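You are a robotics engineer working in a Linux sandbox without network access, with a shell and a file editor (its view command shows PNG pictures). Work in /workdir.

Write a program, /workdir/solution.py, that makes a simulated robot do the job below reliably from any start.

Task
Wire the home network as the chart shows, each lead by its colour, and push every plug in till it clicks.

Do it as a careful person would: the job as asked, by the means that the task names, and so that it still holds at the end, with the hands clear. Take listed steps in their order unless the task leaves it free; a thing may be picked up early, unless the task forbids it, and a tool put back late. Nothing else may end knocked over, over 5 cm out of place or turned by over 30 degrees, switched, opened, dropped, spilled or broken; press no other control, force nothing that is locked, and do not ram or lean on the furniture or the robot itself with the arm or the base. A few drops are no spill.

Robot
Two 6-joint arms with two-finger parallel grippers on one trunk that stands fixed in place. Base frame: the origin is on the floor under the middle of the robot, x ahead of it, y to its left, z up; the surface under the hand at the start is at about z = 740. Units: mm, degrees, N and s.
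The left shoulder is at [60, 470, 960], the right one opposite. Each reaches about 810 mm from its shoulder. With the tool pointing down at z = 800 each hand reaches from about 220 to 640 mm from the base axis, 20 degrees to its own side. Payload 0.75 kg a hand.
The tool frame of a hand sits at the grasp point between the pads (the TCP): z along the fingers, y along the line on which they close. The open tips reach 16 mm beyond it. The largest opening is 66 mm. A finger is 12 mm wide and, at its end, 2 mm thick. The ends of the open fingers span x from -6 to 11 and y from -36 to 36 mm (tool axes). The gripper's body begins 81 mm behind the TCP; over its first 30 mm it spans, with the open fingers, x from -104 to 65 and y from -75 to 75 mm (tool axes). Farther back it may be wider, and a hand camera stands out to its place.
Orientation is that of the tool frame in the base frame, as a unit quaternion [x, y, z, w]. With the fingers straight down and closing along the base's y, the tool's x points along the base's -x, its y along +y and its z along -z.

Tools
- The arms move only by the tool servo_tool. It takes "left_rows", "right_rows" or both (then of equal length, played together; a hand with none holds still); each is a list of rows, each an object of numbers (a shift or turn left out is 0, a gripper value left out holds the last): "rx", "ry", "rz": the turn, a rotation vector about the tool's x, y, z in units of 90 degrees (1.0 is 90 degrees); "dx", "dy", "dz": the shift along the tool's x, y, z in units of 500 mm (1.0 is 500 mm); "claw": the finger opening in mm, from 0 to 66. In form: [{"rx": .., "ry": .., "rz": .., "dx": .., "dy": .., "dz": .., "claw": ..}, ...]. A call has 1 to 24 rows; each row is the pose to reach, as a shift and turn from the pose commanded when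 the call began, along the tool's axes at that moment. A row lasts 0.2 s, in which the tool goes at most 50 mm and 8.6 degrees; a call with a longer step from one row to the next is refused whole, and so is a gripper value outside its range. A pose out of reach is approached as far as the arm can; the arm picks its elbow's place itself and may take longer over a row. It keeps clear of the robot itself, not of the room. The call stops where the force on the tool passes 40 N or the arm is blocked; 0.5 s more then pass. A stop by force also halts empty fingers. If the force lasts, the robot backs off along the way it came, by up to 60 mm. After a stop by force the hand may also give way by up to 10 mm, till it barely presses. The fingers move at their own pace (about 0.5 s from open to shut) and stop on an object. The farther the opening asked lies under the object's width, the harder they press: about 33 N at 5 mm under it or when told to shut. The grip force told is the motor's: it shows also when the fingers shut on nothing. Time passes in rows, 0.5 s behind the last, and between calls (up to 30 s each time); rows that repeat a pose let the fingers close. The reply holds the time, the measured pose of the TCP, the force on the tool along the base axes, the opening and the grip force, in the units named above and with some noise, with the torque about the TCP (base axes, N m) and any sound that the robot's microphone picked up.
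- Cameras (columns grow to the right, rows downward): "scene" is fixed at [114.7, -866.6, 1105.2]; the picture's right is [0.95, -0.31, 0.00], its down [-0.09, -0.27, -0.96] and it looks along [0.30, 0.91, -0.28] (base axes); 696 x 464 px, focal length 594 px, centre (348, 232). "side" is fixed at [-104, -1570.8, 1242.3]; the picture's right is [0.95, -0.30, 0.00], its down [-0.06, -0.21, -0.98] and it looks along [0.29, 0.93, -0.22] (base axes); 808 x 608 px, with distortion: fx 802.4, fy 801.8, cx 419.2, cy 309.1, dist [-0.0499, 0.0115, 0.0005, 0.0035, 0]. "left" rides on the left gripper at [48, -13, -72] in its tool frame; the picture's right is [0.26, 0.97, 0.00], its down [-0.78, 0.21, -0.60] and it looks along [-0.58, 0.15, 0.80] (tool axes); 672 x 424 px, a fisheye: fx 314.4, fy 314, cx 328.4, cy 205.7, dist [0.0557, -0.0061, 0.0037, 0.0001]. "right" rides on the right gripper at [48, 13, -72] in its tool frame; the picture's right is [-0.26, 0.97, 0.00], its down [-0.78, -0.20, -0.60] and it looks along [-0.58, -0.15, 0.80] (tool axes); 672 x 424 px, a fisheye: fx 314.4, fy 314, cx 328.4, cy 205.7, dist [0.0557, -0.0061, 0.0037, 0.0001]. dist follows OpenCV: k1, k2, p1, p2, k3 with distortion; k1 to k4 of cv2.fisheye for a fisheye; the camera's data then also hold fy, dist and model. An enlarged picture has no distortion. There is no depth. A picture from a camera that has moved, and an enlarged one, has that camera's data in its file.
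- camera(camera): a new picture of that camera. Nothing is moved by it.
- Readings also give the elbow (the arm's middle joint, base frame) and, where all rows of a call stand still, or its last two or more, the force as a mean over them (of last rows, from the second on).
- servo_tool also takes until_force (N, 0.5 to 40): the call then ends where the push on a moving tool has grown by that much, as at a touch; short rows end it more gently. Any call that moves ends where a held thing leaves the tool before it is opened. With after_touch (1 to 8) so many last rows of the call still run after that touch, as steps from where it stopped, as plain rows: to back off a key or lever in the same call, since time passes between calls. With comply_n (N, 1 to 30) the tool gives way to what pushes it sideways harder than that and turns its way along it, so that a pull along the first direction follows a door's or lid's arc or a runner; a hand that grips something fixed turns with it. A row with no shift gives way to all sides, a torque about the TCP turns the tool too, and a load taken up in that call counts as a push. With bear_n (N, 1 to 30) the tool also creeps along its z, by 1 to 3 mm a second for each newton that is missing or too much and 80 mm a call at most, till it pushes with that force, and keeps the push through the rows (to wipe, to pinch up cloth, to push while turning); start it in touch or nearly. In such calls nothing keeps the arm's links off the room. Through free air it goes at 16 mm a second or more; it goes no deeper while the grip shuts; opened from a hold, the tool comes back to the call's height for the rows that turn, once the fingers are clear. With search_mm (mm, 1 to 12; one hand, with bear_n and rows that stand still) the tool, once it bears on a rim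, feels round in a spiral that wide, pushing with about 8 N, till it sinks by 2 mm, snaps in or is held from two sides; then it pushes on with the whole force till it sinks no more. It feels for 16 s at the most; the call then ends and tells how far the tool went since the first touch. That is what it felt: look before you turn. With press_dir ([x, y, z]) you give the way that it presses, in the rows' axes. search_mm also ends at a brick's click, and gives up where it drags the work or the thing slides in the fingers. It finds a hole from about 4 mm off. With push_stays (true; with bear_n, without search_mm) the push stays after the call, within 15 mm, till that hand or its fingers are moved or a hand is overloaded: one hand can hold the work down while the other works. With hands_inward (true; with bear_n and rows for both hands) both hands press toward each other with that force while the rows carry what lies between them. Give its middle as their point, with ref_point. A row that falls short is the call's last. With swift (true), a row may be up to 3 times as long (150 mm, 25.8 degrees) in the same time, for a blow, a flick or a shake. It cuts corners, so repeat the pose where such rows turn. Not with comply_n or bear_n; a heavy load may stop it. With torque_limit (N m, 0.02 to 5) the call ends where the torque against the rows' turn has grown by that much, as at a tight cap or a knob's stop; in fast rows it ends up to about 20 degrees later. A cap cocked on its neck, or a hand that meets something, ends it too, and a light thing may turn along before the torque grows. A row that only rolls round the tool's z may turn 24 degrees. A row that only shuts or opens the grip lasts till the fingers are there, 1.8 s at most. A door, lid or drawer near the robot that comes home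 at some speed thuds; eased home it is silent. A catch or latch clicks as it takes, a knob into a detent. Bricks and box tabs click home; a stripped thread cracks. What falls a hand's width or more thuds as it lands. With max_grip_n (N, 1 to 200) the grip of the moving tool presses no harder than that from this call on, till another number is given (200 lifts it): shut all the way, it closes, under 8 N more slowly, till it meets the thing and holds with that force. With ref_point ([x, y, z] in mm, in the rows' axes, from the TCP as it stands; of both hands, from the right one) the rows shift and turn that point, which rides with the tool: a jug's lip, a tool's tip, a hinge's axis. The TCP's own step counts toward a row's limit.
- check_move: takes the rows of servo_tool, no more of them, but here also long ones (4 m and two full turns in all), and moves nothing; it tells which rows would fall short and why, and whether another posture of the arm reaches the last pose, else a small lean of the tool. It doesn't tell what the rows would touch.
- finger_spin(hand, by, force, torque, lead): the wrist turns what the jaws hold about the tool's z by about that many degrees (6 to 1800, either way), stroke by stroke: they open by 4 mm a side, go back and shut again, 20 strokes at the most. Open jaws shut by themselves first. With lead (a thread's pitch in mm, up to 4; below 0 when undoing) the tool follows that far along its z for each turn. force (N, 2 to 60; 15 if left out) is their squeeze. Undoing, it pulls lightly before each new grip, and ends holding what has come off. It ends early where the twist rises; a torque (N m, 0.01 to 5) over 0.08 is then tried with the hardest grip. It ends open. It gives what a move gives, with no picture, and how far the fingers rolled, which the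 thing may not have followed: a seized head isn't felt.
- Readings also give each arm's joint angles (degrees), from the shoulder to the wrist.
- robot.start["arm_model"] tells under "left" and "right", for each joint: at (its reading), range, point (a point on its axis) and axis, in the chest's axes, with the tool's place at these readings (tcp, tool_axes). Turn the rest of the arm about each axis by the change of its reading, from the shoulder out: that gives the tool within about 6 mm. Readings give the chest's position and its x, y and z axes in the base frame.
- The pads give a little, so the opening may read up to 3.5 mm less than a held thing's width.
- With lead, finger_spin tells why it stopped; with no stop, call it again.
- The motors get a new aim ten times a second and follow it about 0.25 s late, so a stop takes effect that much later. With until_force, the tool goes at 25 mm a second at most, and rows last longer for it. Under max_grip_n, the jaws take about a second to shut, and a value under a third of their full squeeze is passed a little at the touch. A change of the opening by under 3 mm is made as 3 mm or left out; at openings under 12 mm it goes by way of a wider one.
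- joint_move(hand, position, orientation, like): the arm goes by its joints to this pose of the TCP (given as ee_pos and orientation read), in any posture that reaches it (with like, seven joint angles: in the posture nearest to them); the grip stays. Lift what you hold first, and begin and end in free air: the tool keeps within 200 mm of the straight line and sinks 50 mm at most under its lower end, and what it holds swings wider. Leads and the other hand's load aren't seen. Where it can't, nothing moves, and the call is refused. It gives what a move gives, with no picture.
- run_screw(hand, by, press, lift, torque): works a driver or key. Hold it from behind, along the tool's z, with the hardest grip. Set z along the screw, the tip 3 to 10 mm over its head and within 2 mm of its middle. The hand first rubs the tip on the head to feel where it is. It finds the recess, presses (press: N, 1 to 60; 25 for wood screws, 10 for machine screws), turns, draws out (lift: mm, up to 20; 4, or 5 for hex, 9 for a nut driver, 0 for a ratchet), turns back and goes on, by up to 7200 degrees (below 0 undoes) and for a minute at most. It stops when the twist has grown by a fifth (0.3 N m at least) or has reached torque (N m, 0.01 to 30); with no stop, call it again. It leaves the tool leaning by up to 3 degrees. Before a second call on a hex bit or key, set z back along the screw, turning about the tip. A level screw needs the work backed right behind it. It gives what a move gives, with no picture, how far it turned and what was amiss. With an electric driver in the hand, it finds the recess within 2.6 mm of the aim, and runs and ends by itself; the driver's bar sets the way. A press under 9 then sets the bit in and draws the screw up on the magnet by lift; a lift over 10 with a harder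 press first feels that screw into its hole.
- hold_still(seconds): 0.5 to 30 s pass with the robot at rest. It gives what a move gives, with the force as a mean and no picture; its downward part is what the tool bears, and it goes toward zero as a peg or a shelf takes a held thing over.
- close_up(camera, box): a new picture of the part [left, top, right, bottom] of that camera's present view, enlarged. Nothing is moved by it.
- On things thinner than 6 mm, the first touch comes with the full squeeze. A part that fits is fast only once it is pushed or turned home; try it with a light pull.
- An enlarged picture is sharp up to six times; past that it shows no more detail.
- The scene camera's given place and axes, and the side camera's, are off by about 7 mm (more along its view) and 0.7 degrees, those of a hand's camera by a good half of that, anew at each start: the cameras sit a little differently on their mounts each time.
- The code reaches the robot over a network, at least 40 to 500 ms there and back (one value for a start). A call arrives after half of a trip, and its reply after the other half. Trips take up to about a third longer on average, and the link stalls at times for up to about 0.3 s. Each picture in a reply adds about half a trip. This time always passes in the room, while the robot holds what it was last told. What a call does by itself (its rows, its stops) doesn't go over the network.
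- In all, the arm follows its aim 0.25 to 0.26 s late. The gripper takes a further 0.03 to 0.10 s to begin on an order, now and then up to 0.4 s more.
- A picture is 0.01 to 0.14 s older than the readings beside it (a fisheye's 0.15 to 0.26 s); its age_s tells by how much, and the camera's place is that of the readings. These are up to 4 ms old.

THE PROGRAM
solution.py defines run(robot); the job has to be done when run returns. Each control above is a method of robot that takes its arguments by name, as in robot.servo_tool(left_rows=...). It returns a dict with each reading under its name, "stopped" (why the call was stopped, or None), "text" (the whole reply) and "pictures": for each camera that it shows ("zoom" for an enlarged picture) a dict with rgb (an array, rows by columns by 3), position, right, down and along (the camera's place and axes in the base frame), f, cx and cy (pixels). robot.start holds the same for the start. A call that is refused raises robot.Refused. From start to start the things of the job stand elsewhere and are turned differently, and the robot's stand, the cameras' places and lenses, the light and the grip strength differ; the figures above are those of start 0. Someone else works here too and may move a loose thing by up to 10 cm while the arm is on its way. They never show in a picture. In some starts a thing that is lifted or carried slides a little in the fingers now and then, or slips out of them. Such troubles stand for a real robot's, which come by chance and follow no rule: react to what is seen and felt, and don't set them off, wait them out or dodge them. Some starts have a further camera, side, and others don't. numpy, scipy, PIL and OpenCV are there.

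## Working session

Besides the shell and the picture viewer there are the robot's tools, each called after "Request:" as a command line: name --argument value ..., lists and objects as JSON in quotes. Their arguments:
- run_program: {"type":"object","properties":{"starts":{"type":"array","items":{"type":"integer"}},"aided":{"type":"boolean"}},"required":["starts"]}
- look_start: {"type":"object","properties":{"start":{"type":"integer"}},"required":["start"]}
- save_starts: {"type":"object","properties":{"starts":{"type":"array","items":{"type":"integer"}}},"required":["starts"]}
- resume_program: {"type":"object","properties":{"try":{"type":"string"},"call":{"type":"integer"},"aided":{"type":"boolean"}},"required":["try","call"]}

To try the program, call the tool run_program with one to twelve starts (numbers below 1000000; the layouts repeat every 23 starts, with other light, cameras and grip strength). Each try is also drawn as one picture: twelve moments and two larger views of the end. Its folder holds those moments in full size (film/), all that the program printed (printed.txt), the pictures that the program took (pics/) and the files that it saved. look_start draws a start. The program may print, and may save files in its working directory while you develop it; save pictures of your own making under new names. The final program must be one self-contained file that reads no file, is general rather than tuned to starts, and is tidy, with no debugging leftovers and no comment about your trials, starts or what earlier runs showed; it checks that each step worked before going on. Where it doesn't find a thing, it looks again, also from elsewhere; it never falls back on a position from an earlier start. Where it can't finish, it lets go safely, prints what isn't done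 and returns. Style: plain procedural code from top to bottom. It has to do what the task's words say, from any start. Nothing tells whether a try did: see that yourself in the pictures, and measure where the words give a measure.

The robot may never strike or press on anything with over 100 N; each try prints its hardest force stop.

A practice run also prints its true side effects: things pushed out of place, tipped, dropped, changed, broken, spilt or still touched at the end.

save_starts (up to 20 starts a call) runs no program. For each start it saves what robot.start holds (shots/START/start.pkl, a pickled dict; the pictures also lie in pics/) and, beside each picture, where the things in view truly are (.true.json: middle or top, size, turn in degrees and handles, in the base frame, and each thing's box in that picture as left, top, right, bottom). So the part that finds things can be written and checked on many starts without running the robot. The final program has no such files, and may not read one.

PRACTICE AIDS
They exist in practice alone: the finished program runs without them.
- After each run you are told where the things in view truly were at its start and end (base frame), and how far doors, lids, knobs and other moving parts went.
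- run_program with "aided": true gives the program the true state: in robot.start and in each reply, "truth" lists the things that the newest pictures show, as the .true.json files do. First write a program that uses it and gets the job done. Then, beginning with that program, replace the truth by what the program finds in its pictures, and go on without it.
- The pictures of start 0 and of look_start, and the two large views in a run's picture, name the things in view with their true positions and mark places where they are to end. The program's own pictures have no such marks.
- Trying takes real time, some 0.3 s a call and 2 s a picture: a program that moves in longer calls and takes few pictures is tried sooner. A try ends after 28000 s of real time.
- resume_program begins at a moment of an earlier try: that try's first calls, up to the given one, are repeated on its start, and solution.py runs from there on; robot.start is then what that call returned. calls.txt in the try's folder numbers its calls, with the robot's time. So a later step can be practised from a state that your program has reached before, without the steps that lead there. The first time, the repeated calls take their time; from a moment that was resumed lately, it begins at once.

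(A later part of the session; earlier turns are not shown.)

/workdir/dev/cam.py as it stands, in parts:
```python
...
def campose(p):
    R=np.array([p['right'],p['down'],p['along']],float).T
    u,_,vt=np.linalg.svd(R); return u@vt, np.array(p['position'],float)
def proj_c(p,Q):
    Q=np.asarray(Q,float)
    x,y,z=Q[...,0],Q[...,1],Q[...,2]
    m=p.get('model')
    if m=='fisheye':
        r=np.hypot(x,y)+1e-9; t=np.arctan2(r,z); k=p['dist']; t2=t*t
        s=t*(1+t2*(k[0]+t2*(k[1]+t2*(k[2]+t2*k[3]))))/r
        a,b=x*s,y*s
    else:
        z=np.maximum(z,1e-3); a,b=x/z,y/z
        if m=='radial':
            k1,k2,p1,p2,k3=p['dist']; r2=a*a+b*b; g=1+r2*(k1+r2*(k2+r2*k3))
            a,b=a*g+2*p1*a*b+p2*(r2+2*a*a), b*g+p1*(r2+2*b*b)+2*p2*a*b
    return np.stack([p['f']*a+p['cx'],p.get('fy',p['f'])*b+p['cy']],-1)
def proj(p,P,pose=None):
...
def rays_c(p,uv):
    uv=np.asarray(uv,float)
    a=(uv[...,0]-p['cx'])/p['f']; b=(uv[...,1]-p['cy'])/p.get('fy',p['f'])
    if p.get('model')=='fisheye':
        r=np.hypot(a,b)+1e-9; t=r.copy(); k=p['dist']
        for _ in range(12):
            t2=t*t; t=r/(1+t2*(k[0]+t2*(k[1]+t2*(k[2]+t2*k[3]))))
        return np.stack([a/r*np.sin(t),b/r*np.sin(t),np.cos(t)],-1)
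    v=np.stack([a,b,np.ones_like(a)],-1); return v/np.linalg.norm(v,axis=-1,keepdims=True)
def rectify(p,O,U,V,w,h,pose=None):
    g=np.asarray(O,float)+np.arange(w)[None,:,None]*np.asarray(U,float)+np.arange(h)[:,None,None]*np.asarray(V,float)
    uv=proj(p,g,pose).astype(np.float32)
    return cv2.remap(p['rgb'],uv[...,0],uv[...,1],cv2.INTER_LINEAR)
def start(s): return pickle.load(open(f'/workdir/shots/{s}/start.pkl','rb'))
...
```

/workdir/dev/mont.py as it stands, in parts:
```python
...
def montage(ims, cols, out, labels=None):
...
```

View /workdir/viz/a.png

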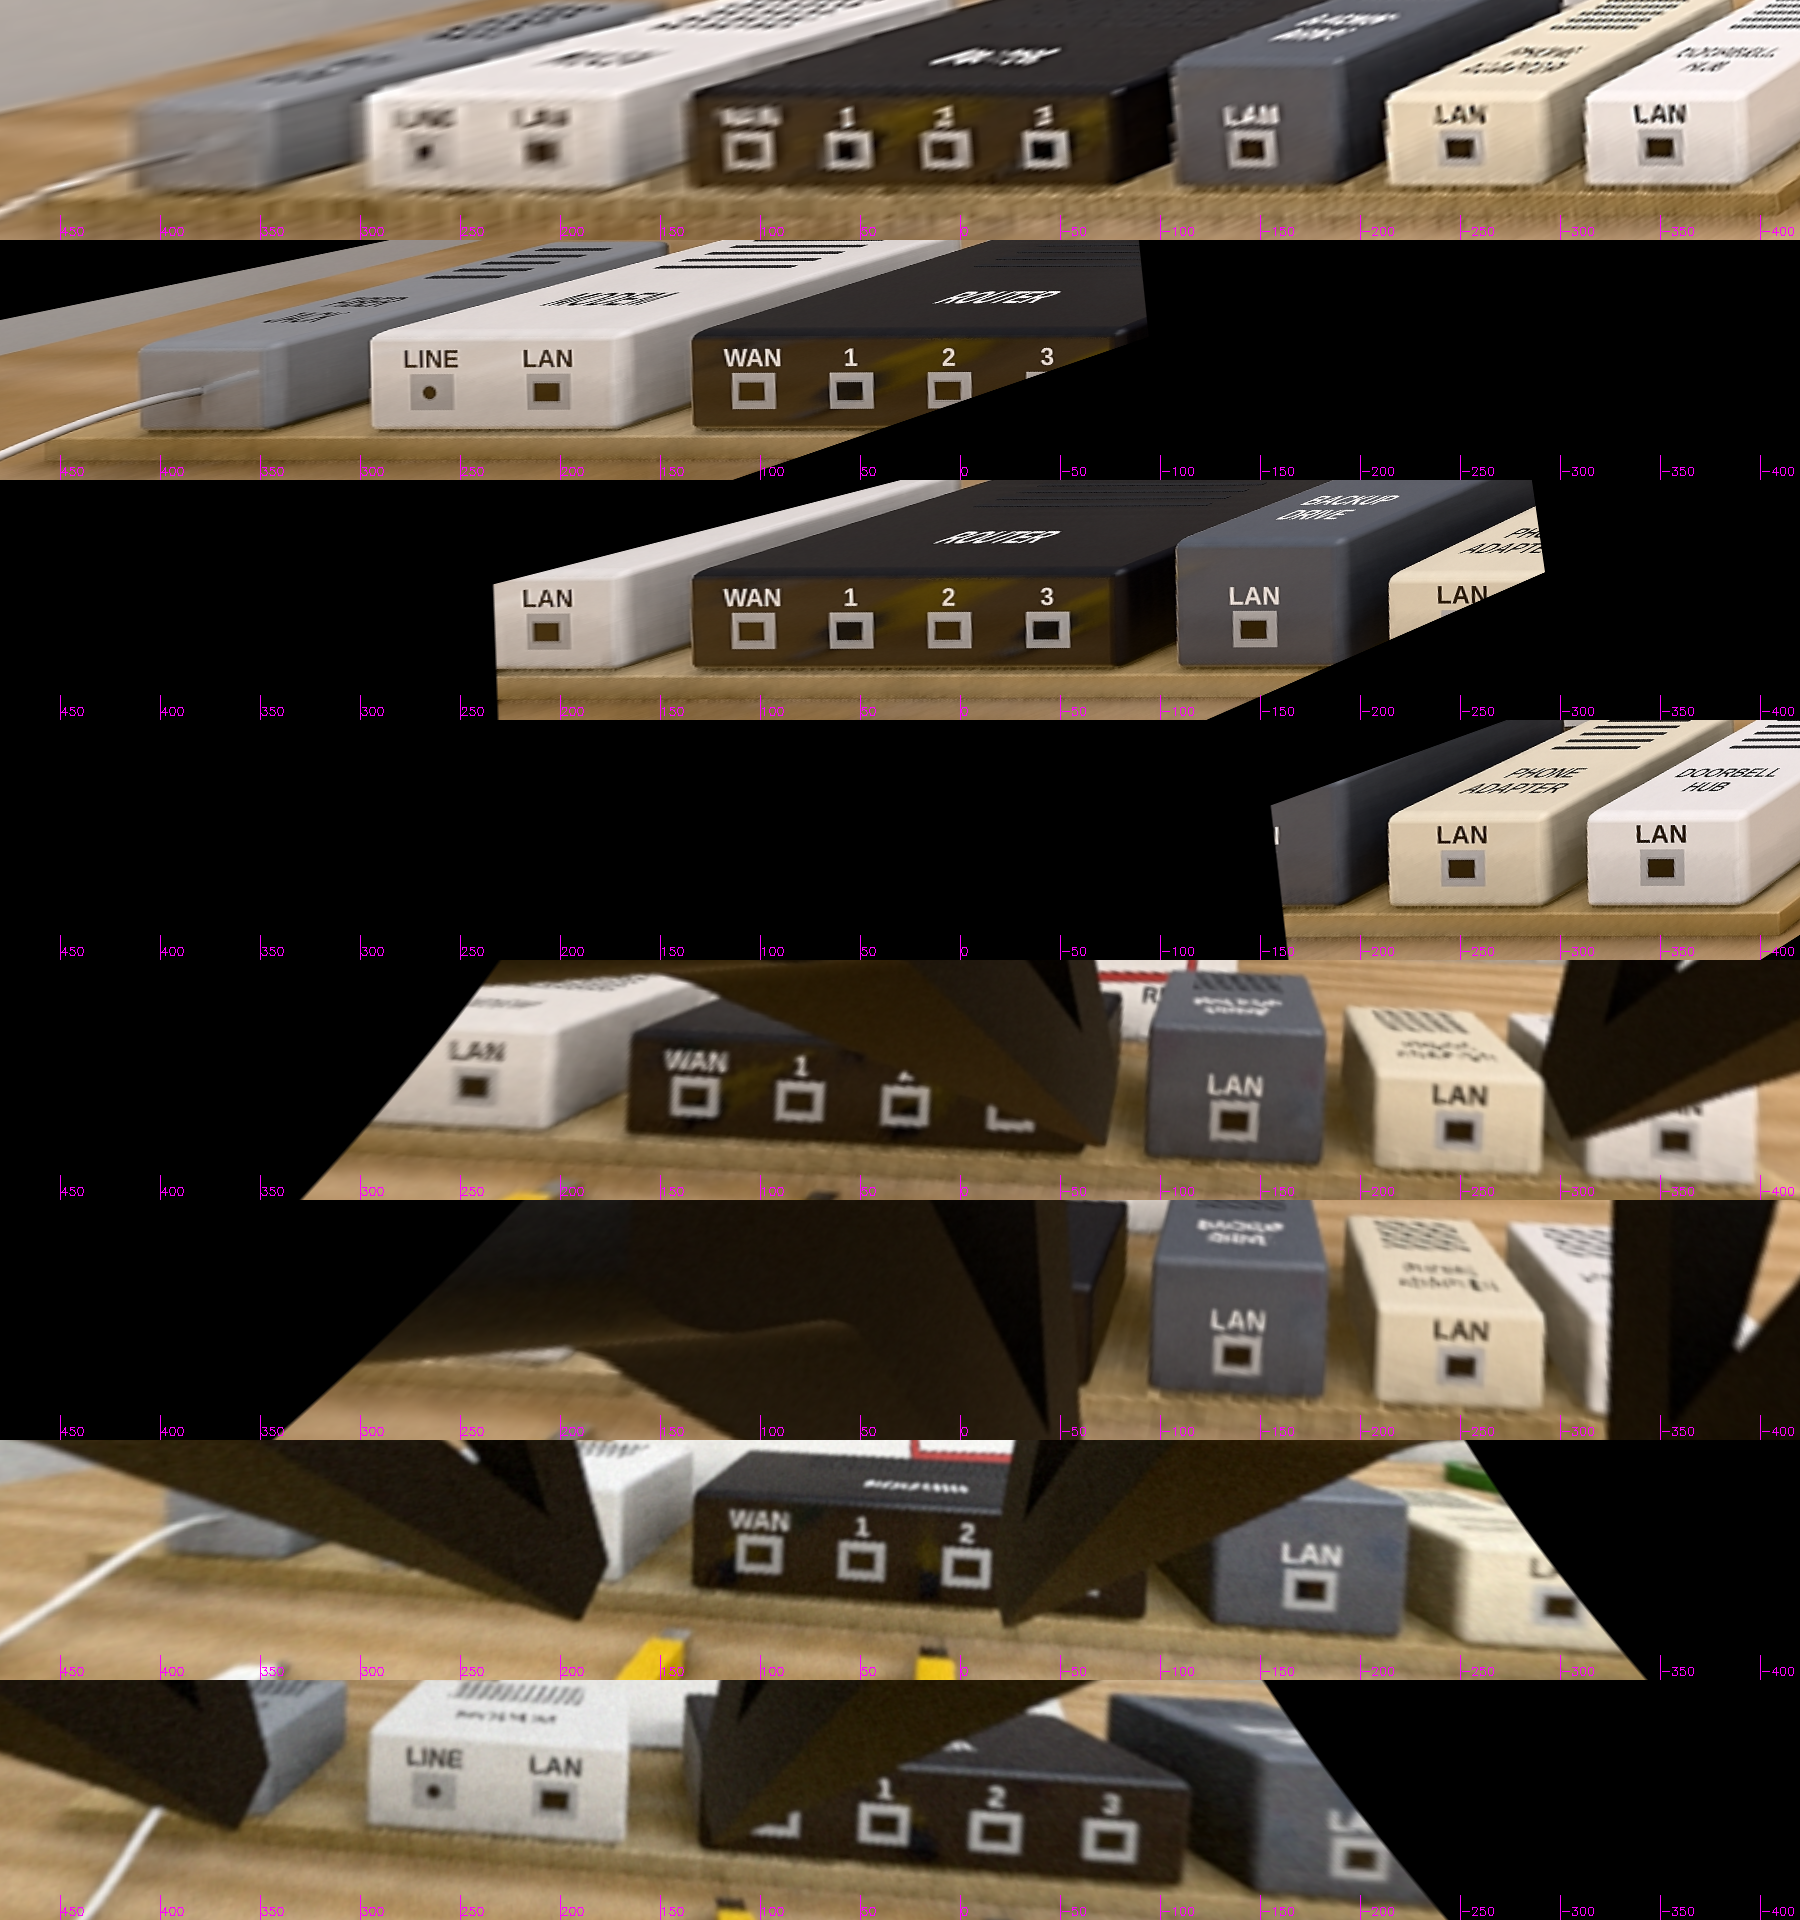

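```bash
cd /workdir; sed -i "s/return np.stack(\[p\['f'\]\*a+p\['cx'\],p.get('fy',p\['f'\])\*b+p\['cy'\]\],-1)/return np.stack([p['f']*a+p['cx']-.5,p.get('fy',p['f'])*b+p['cy']-.5],-1)/; s/a=(uv\[...,0\]-p\['cx'\])/a=(uv[...,0]+.5-p['cx'])/; s/b=(uv\[...,1\]-p\['cy'\])/b=(uv[...,1]+.5-p['cy'])/" dev/cam.py
python3 - <<'E'
import sys; sys.path.insert(0,'dev')
from cam import *; from mont import *
L=pickle.load(open('runs/004_start0/log.pkl','rb'))
ims=[]
for i in [38,39,40,41]:
    im=rectify(L[i],[535,480,840],[0,-.5,0],[0,0,-.5],1800,240)
    ims.append(im)
# top views
out=[]
for i,z in [(39,791),(40,791),(40,809),(41,791)]:
    im=rectify(L[i],[660,480,z],[0,-.5,0],[-.5,0,0],1800,280)[:,:,::-1].copy()
    for y in range(-400,480,50): cv2.putText(im,str(y),(int((480-y)*2),275),0,0.4,(255,0,255),1); cv2.line(im,(int((480-y)*2),255),(int((480-y)*2),280),(255,0,255))
    for x in range(540,660,20): cv2.line(im,(0,(660-x)*2),(1800,(660-x)*2),(255,0,255),1); cv2.putText(im,str(x),(0,(660-x)*2),0,0.4,(255,0,255),1)
    out.append(im)
montage(out,1,'viz/a.png')
E
```

```text
(no output)
```

View /workdir/viz/a.png

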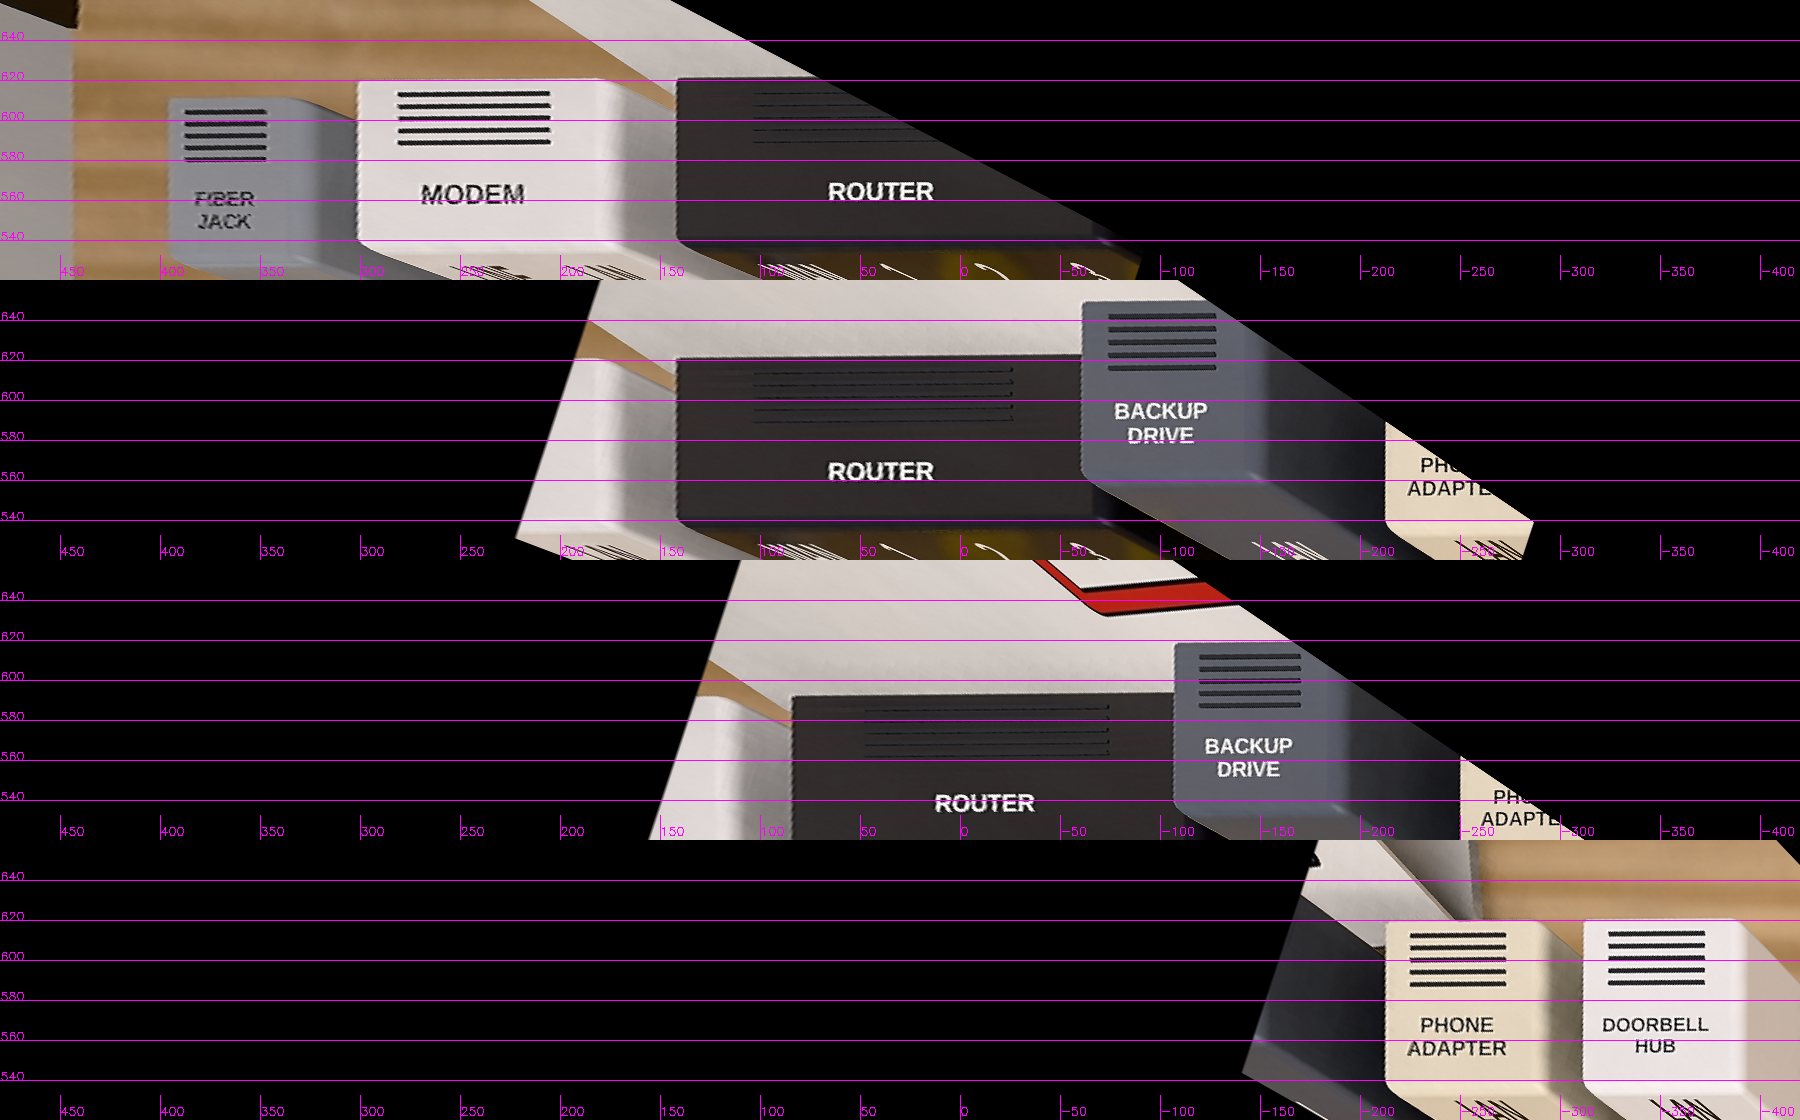

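```bash
cd /workdir; python3 - <<'E'
import sys; sys.path.insert(0,'dev')
from cam import *; from mont import *
out=[]
for f in ['runs/003_start0/pics/003_right.png','runs/003_start0/pics/018_right.png']:
    im=cv2.imread(f); im=(255*(im/255.)**0.55).astype(np.uint8); im=cv2.resize(im,None,fx=2.5,fy=2.5,interpolation=cv2.INTER_CUBIC)
    for x in range(0,672,40): cv2.line(im,(int(x*2.5),0),(int(x*2.5),1060),(255,0,255),1); cv2.putText(im,str(x),(int(x*2.5)+2,12),0,0.45,(255,0,255),1)
    for y in range(0,424,40): cv2.line(im,(0,int(y*2.5)),(1680,int(y*2.5)),(255,0,255),1); cv2.putText(im,str(y),(0,int(y*2.5)+14),0,0.45,(255,0,255),1)
    out.append(im)
montage(out,1,'viz/a.png')
E
```

```text
(no output)
```

View /workdir/viz/a.png

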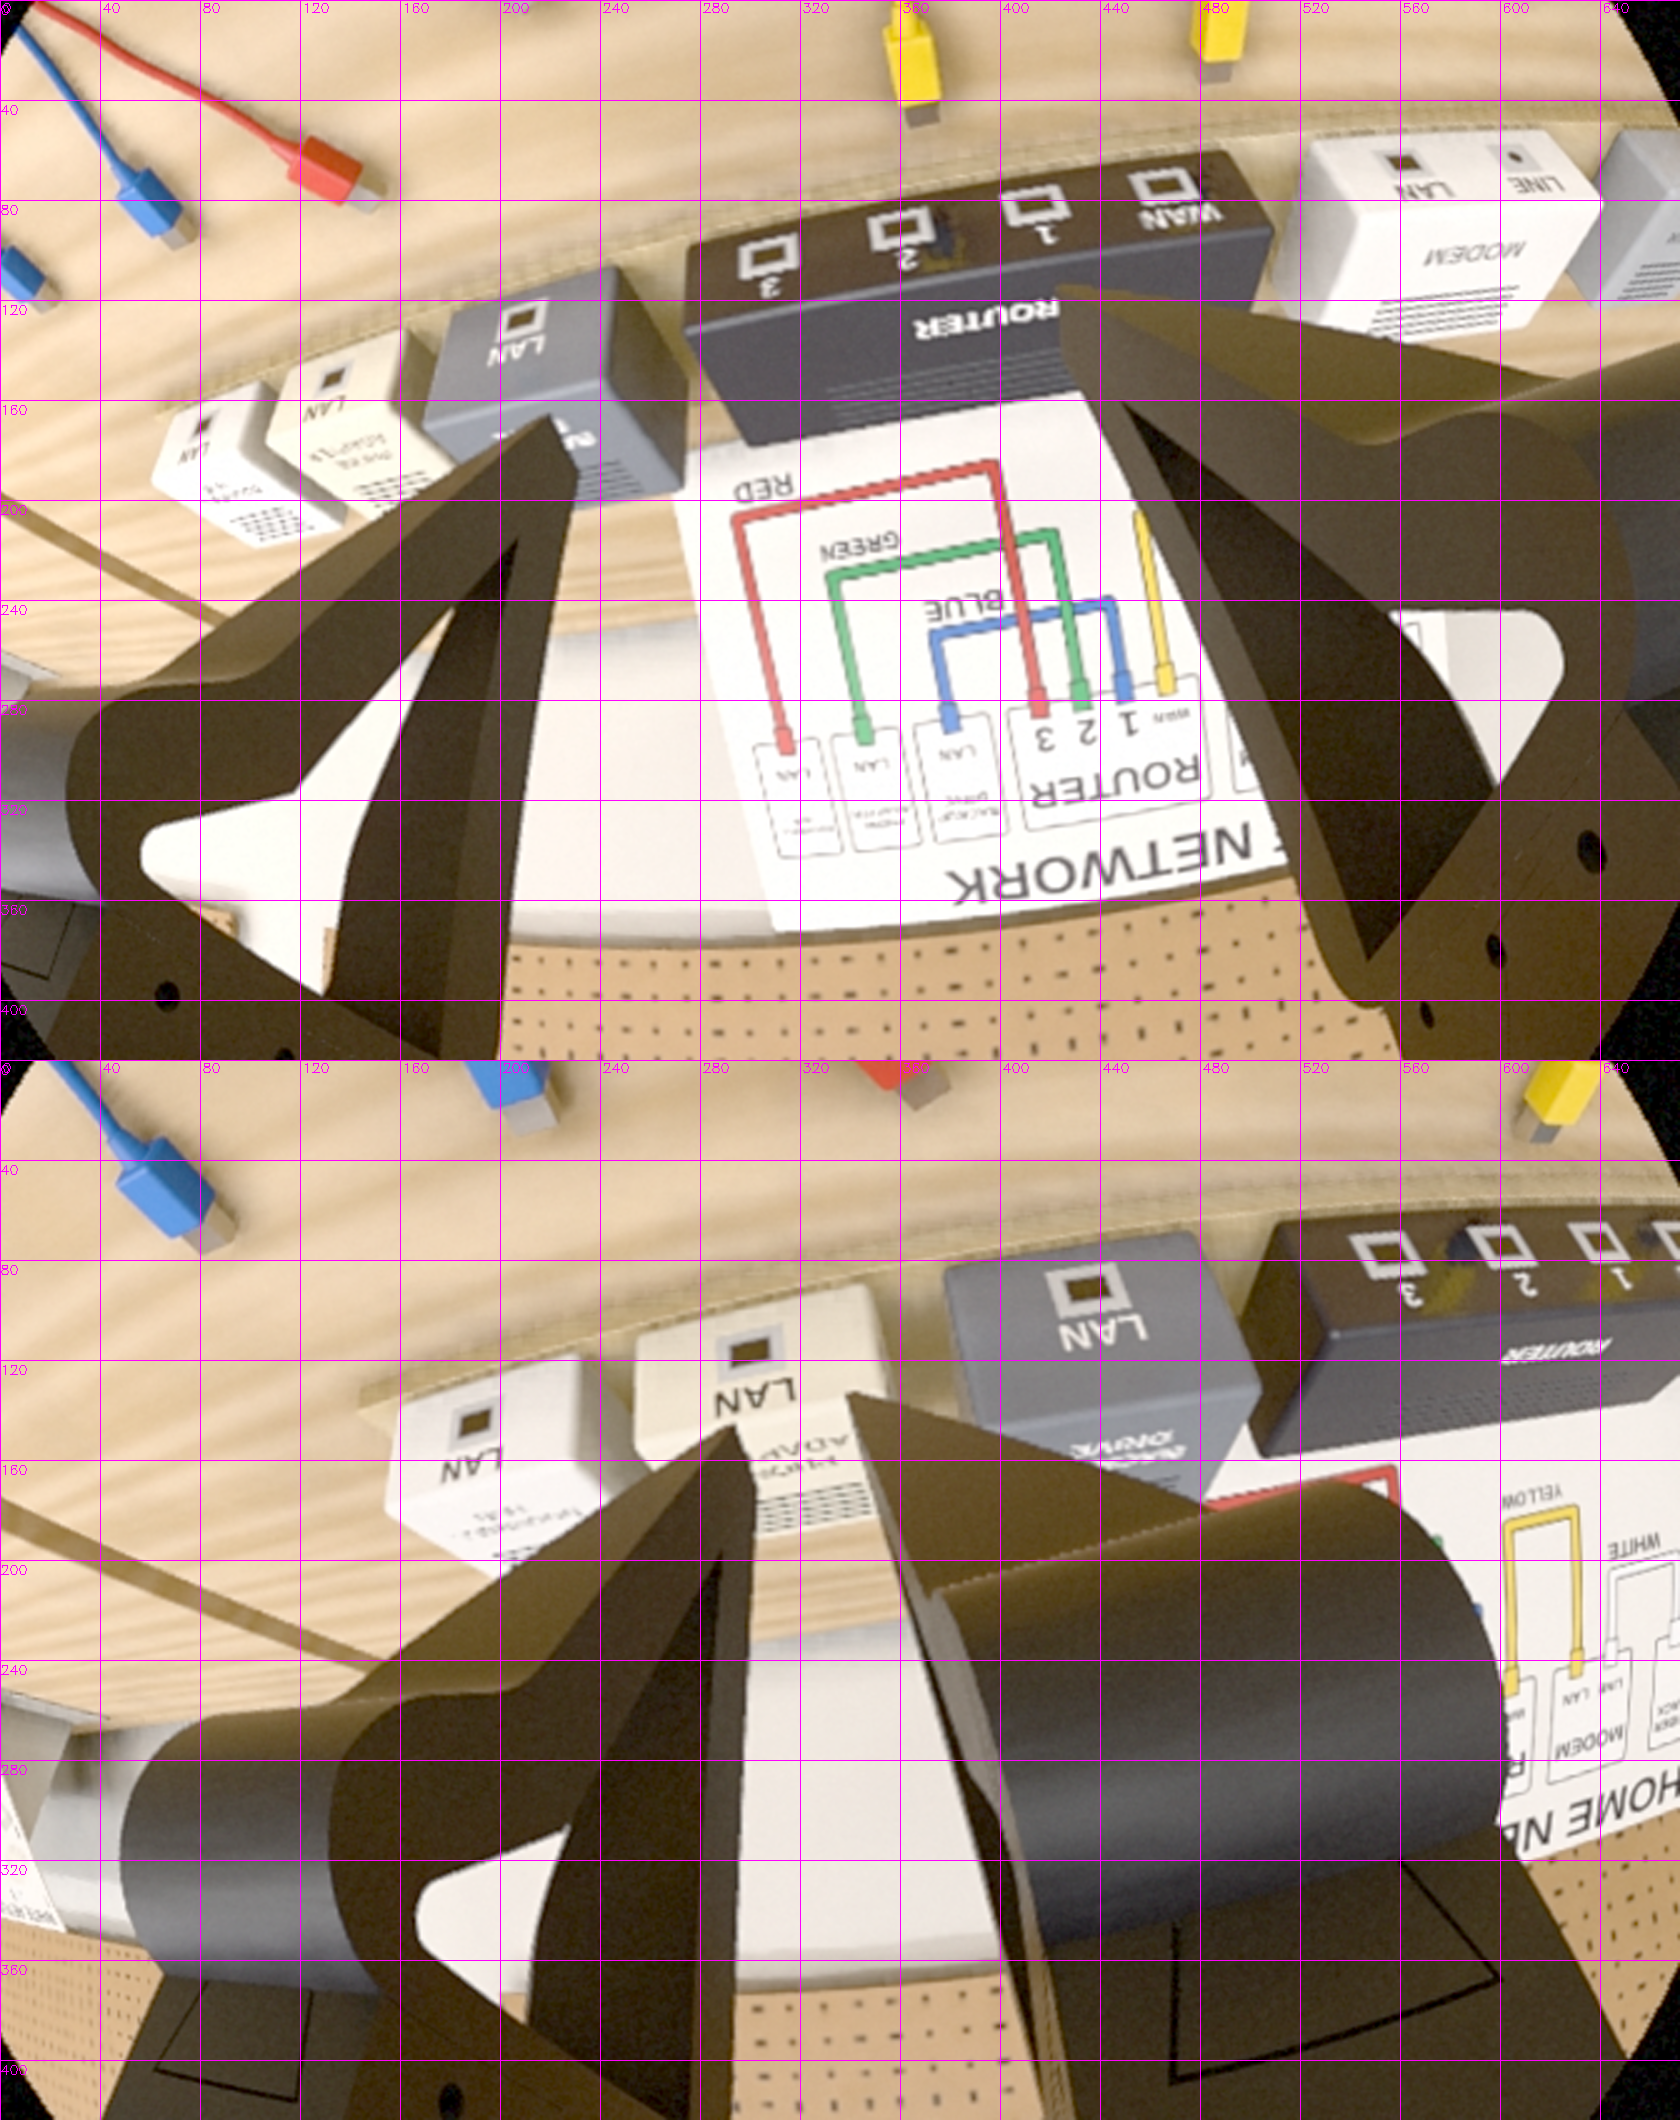

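```bash
cd /workdir; python3 - <<'E'
import sys; sys.path.insert(0,'dev')
from cam import *
np.set_printoptions(precision=4,suppress=True)
M={}
for h in('left','right'):
    Rs=[];ts=[]
    for s in range(40):
        st=start(s); R,t=campose(st[h]); Rt=Rot.from_quat(st[h+'_orientation']).as_matrix()
        Rs.append(Rt.T@R); ts.append(Rt.T@(t-st[h+'_ee_pos']))
    M[h]=(Rot.from_matrix(Rs).mean().as_matrix(),np.mean(ts,0))
    print(h,M[h][0].T,M[h][1],np.std(ts,0))
p=start(0)['right']; R,t=M['right']
def tri(a,b,side):
    ra=R@rays_c(p,a); rb=R@rays_c(p,b)
    oa=t-[0,side*33,0]; ob=t-[0,side*7,0]
    s=np.linalg.lstsq(np.c_[ra,-rb],ob-oa,rcond=None)[0]
    print(side,oa+s[0]*ra,ob+s[1]*rb)
tri((220,165.5),(292.5,145.5),-1)
tri((231.5,187.5),(302.5,170),-1)
tri((422.5,114.5),(338.5,133.5),1)
tri((207,215),(289,194),-1)
tri((67,398),(180,416),-1)
tri((92,272),(200,252),-1)
tri((27,315),(131,315),-1)
tri((56,342),(166,342),-1)
tri((19,391),(118,417),-1)
tri((547,178),(373,215),1)
def onplane(uv,y,side,g):
    r=R@rays_c(p,uv); o=t-[0,side*g/2,0]; print(uv,o+r*(y*side-o[1])/r[1])
onplane((199,423),0,-1,66); onplane((293,423),0,-1,14); onplane((215,290),0,-1,66);onplane((297,290),0,-1,14)
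onplane((532,390),0,1,66); onplane((480,262),0,1,66)
E
```

```text
Traceback (most recent call last):
  File "<stdin>", line 8, in <module>
KeyError: 'left'
```

```bash
cd /workdir; sed -i "s#^def start(s):.*#def start(s):\n    st=pickle.load(open(f'/workdir/shots/{s}/start.pkl','rb')); st.update(st['pictures']); return st#" dev/cam.py; python3 - <<'E'
import sys; sys.path.insert(0,'dev')
from cam import *
np.set_printoptions(precision=4,suppress=True)
M={}
for h in('left','right'):
    Rs=[];ts=[]
    for s in range(40):
        st=start(s); R,t=campose(st[h]); Rt=Rot.from_quat(st[h+'_orientation']).as_matrix()
        Rs.append(Rt.T@R); ts.append(Rt.T@(t-st[h+'_ee_pos']))
    M[h]=(Rot.from_matrix(Rs).mean().as_matrix(),np.mean(ts,0))
    print(h,M[h][0].T,M[h][1],np.std(ts,0))
p=start(0)['right']; R,t=M['right']
def tri(a,b,side):
    ra=R@rays_c(p,a); rb=R@rays_c(p,b)
    oa=t-[0,side*33,0]; ob=t-[0,side*7,0]
    s=np.linalg.lstsq(np.c_[ra,-rb],ob-oa,rcond=None)[0]
    print(side,oa+s[0]*ra,ob+s[1]*rb)
tri((220,165.5),(292.5,145.5),-1)
tri((231.5,187.5),(302.5,170),-1)
tri((422.5,114.5),(338.5,133.5),1)
tri((207,215),(289,194),-1)
tri((67,398),(180,416),-1)
tri((92,272),(200,252),-1)
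tri((27,315),(131,315),-1)
tri((56,342),(166,342),-1)
tri((19,391),(118,417),-1)
tri((547,178),(373,215),1)
def onplane(uv,y,side,g):
    r=R@rays_c(p,uv); o=t-[0,side*g/2,0]; print(uv,o+r*(y*side-o[1])/r[1])
onplane((199,423),0,-1,66); onplane((293,423),0,-1,14); onplane((215,290),0,-1,66);onplane((297,290),0,-1,14)
onplane((532,390),0,1,66); onplane((480,262),0,1,66)
E
```

```text
left [[ 0.2563  0.9666 -0.0002]
 [-0.776   0.2056 -0.5962]
 [-0.5763  0.153   0.8028]] [ 48.3418 -12.8003 -71.9736] [0.3836 0.3516 0.1488]
right [[-0.2564  0.9666  0.0006]
 [-0.7761 -0.2055 -0.5962]
 [-0.5762 -0.1534  0.8028]] [ 48.3329  13.0207 -72.0574] [1.0808 1.0259 0.2477]
-1 [ 9.4149 -1.8604 17.4927] [ 9.537  -1.8611 17.5454]
-1 [ 0.58   -1.2755 16.6992] [ 0.5929 -1.2755 16.7062]
1 [10.6258 -0.7718 15.9533] [10.476  -0.7708 15.8889]
-1 [ 4.2442 -2.4309 -2.8052] [ 4.738  -2.4439 -2.4999]
-1 [ 13.0504  -9.162  -62.0759] [ 13.0785  -9.1624 -61.9789]
-1 [ 21.8158  -6.9188 -40.3904] [ 21.9563  -6.9201 -40.2749]
-1 [ 27.0005  -8.9862 -54.5588] [ 26.6979  -8.9959 -54.958 ]
-1 [ 20.1943  -8.4332 -55.0336] [ 20.3886  -8.4383 -54.7285]
-1 [ 20.1748 -12.4684 -65.0597] [ 20.1537 -12.4687 -65.1472]
1 [ 21.0812   5.154  -38.7212] [ 21.171    5.1545 -38.6482]
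(199, 423) [-14.2282   0.     -55.4447]
(293, 423) [ -4.3946   0.     -57.5587]
(215, 290) [ -7.2564   0.     -21.9332]
(297, 290) [ -1.4851   0.     -30.5102]
(532, 390) [ -6.9907   0.     -57.8769]
(480, 262) [ -6.8637   0.     -28.1007]
```

```bash
cd /workdir; cat > dev/edge.py <<'E'
from cam import *
from scipy.ndimage import gaussian_filter1d
def sample(img,uv):
    sh=uv.shape[:-1]; m=uv.reshape(-1,uv.shape[-2],2).astype(np.float32)
    o=cv2.remap(img,m[...,0],m[...,1],cv2.INTER_LINEAR,borderMode=cv2.BORDER_REPLICATE)
    return o.reshape(sh+img.shape[2:]).astype(np.float32)
def find_edges(img,uv,n,pol,reach,sig=1.0):
    s=np.arange(-reach-3,reach+3.01,0.5)
    t=np.stack([-n[:,1],n[:,0]],1)
    prof=sum(sample(img,uv[:,None]+s[None,:,None]*n[:,None]+k*t[:,None]) for k in(-1,0,1))/3
    g=gaussian_filter1d(prof,sig*2,axis=1,order=1)*2
    if g.ndim==3:
        lum=g.mean(2); g=np.sqrt((g**2).mean(2))*np.where((pol[:,None]==0)|(lum*pol[:,None]>0),1,0)
    else: g=np.where(pol[:,None]==0,abs(g),g*pol[:,None])
    sc=g*np.exp(-0.5*(s/reach)**2)
    pk=np.zeros_like(g,bool); pk[:,1:-1]=(g[:,1:-1]>=g[:,:-2])&(g[:,1:-1]>g[:,2:]); pk&=abs(s)<=reach
    sc=np.where(pk,sc,0); k=np.clip(sc.argmax(1),1,len(s)-2); i=np.arange(len(k))
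    a,b,c=g[i,k-1],g[i,k],g[i,k+1]
    off=s[k]+0.5*np.clip(0.5*(a-c)/np.minimum(a-2*b+c,-1e-6),-1,1)
    return off,np.where(sc[i,k]>0,b,0)
MOUNT={h:(np.array([[-sg*0.2563,0.9666,0],[-0.776,-sg*0.2056,-0.5962],[-0.5763,-sg*0.1532,0.8028]]).T,np.array([48.3,sg*12.9,-72.0])) for h,sg in(('left',-1),('right',1))}
for h in MOUNT:
    u,_,vt=np.linalg.svd(MOUNT[h][0]); MOUNT[h]=(u@vt,MOUNT[h][1])
def finger_mask(p,h,gap,off=np.zeros(3),grow=8):
    R,t=MOUNT[h]; t=t+off
    m=np.zeros(p['rgb'].shape[:2],np.uint8)
    parts=[[(10.5,0,17),(10.5,2.5,17),(-2,0,17),(-2,2.5,17),(-9,0,-58),(20,3,-40),(22,17,-40),(-9,22,-58)],
           [(20,4,-40),(22,24,-40),(27,6,-50),(27,26,-50),(26,26,-72),(22,6,-72),(-9,0,-58),(-9,0,-72),(-9,26,-72)]]
    for side in(-1,1):
        for part in parts:
            P=np.array(part,float); P[:,1]=side*(P[:,1]+gap/2)
            Q=(P-t)@R
            for i in range(len(Q)):
                for j in range(i):
                    pass
            d=Q/np.linalg.norm(Q,axis=1,keepdims=True); c=d.mean(0); c/=np.linalg.norm(c)
            e1=np.cross(c,[0,1,0]); e1/=np.linalg.norm(e1); e2=np.cross(c,e1)
            hull=cv2.convexHull((np.c_[d@e1,d@e2]/(d@c)[:,None]).astype(np.float32),returnPoints=False)[:,0]
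            H=Q[hull]; f=np.linspace(0,1,12)[:,None,None]
            ring=(H*(1-f)+np.roll(H,-1,0)*f).transpose(1,0,2).reshape(-1,3)
            if p.get('model')!='fisheye': ring[:,2]=np.maximum(ring[:,2],2)
            cv2.fillPoly(m,[np.clip(proj_c(p,ring),-20000,20000).astype(np.int32)],1)
    g=int(grow*p['f']/314)
    if g>0: m=cv2.dilate(m,cv2.getStructuringElement(cv2.MORPH_ELLIPSE,(2*g+1,2*g+1)))
    if p.get('model')=='fisheye':
        yy,xx=np.mgrid[:m.shape[0],:m.shape[1]]; m[np.hypot(xx-p['cx'],yy-p['cy'])>372]=1
    return m>0
E
python3 - <<'E'
import sys; sys.path.insert(0,'dev')
from edge import *; from mont import *
out=[]
for f,h,g in [('003_right','right',66),('018_right','right',14),('022_left','left',66),('004_zoom','right',66)]:
    p=json.load(open(f'runs/003_start0/pics/{f}.json')); im=cv2.imread(f'runs/003_start0/pics/{f}.png'); p['rgb']=im
    m=finger_mask(p,h,g,grow=0); c,_=cv2.findContours(m.astype(np.uint8),cv2.RETR_LIST,cv2.CHAIN_APPROX_NONE); cv2.drawContours(im,c,-1,(0,255,0),1); out.append(im[:424])
for s in (1,2,3,4):
  for h in ('left','right'):
    p=start(s)[h]; im=p['rgb'][:,:,::-1].copy(); m=finger_mask(p,h,66,grow=0); c,_=cv2.findContours(m.astype(np.uint8),cv2.RETR_LIST,cv2.CHAIN_APPROX_NONE); cv2.drawContours(im,c,-1,(0,255,0),1); out.append(im)
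montage(out,3,'viz/a.png')
E
```

```text
(no output)
```

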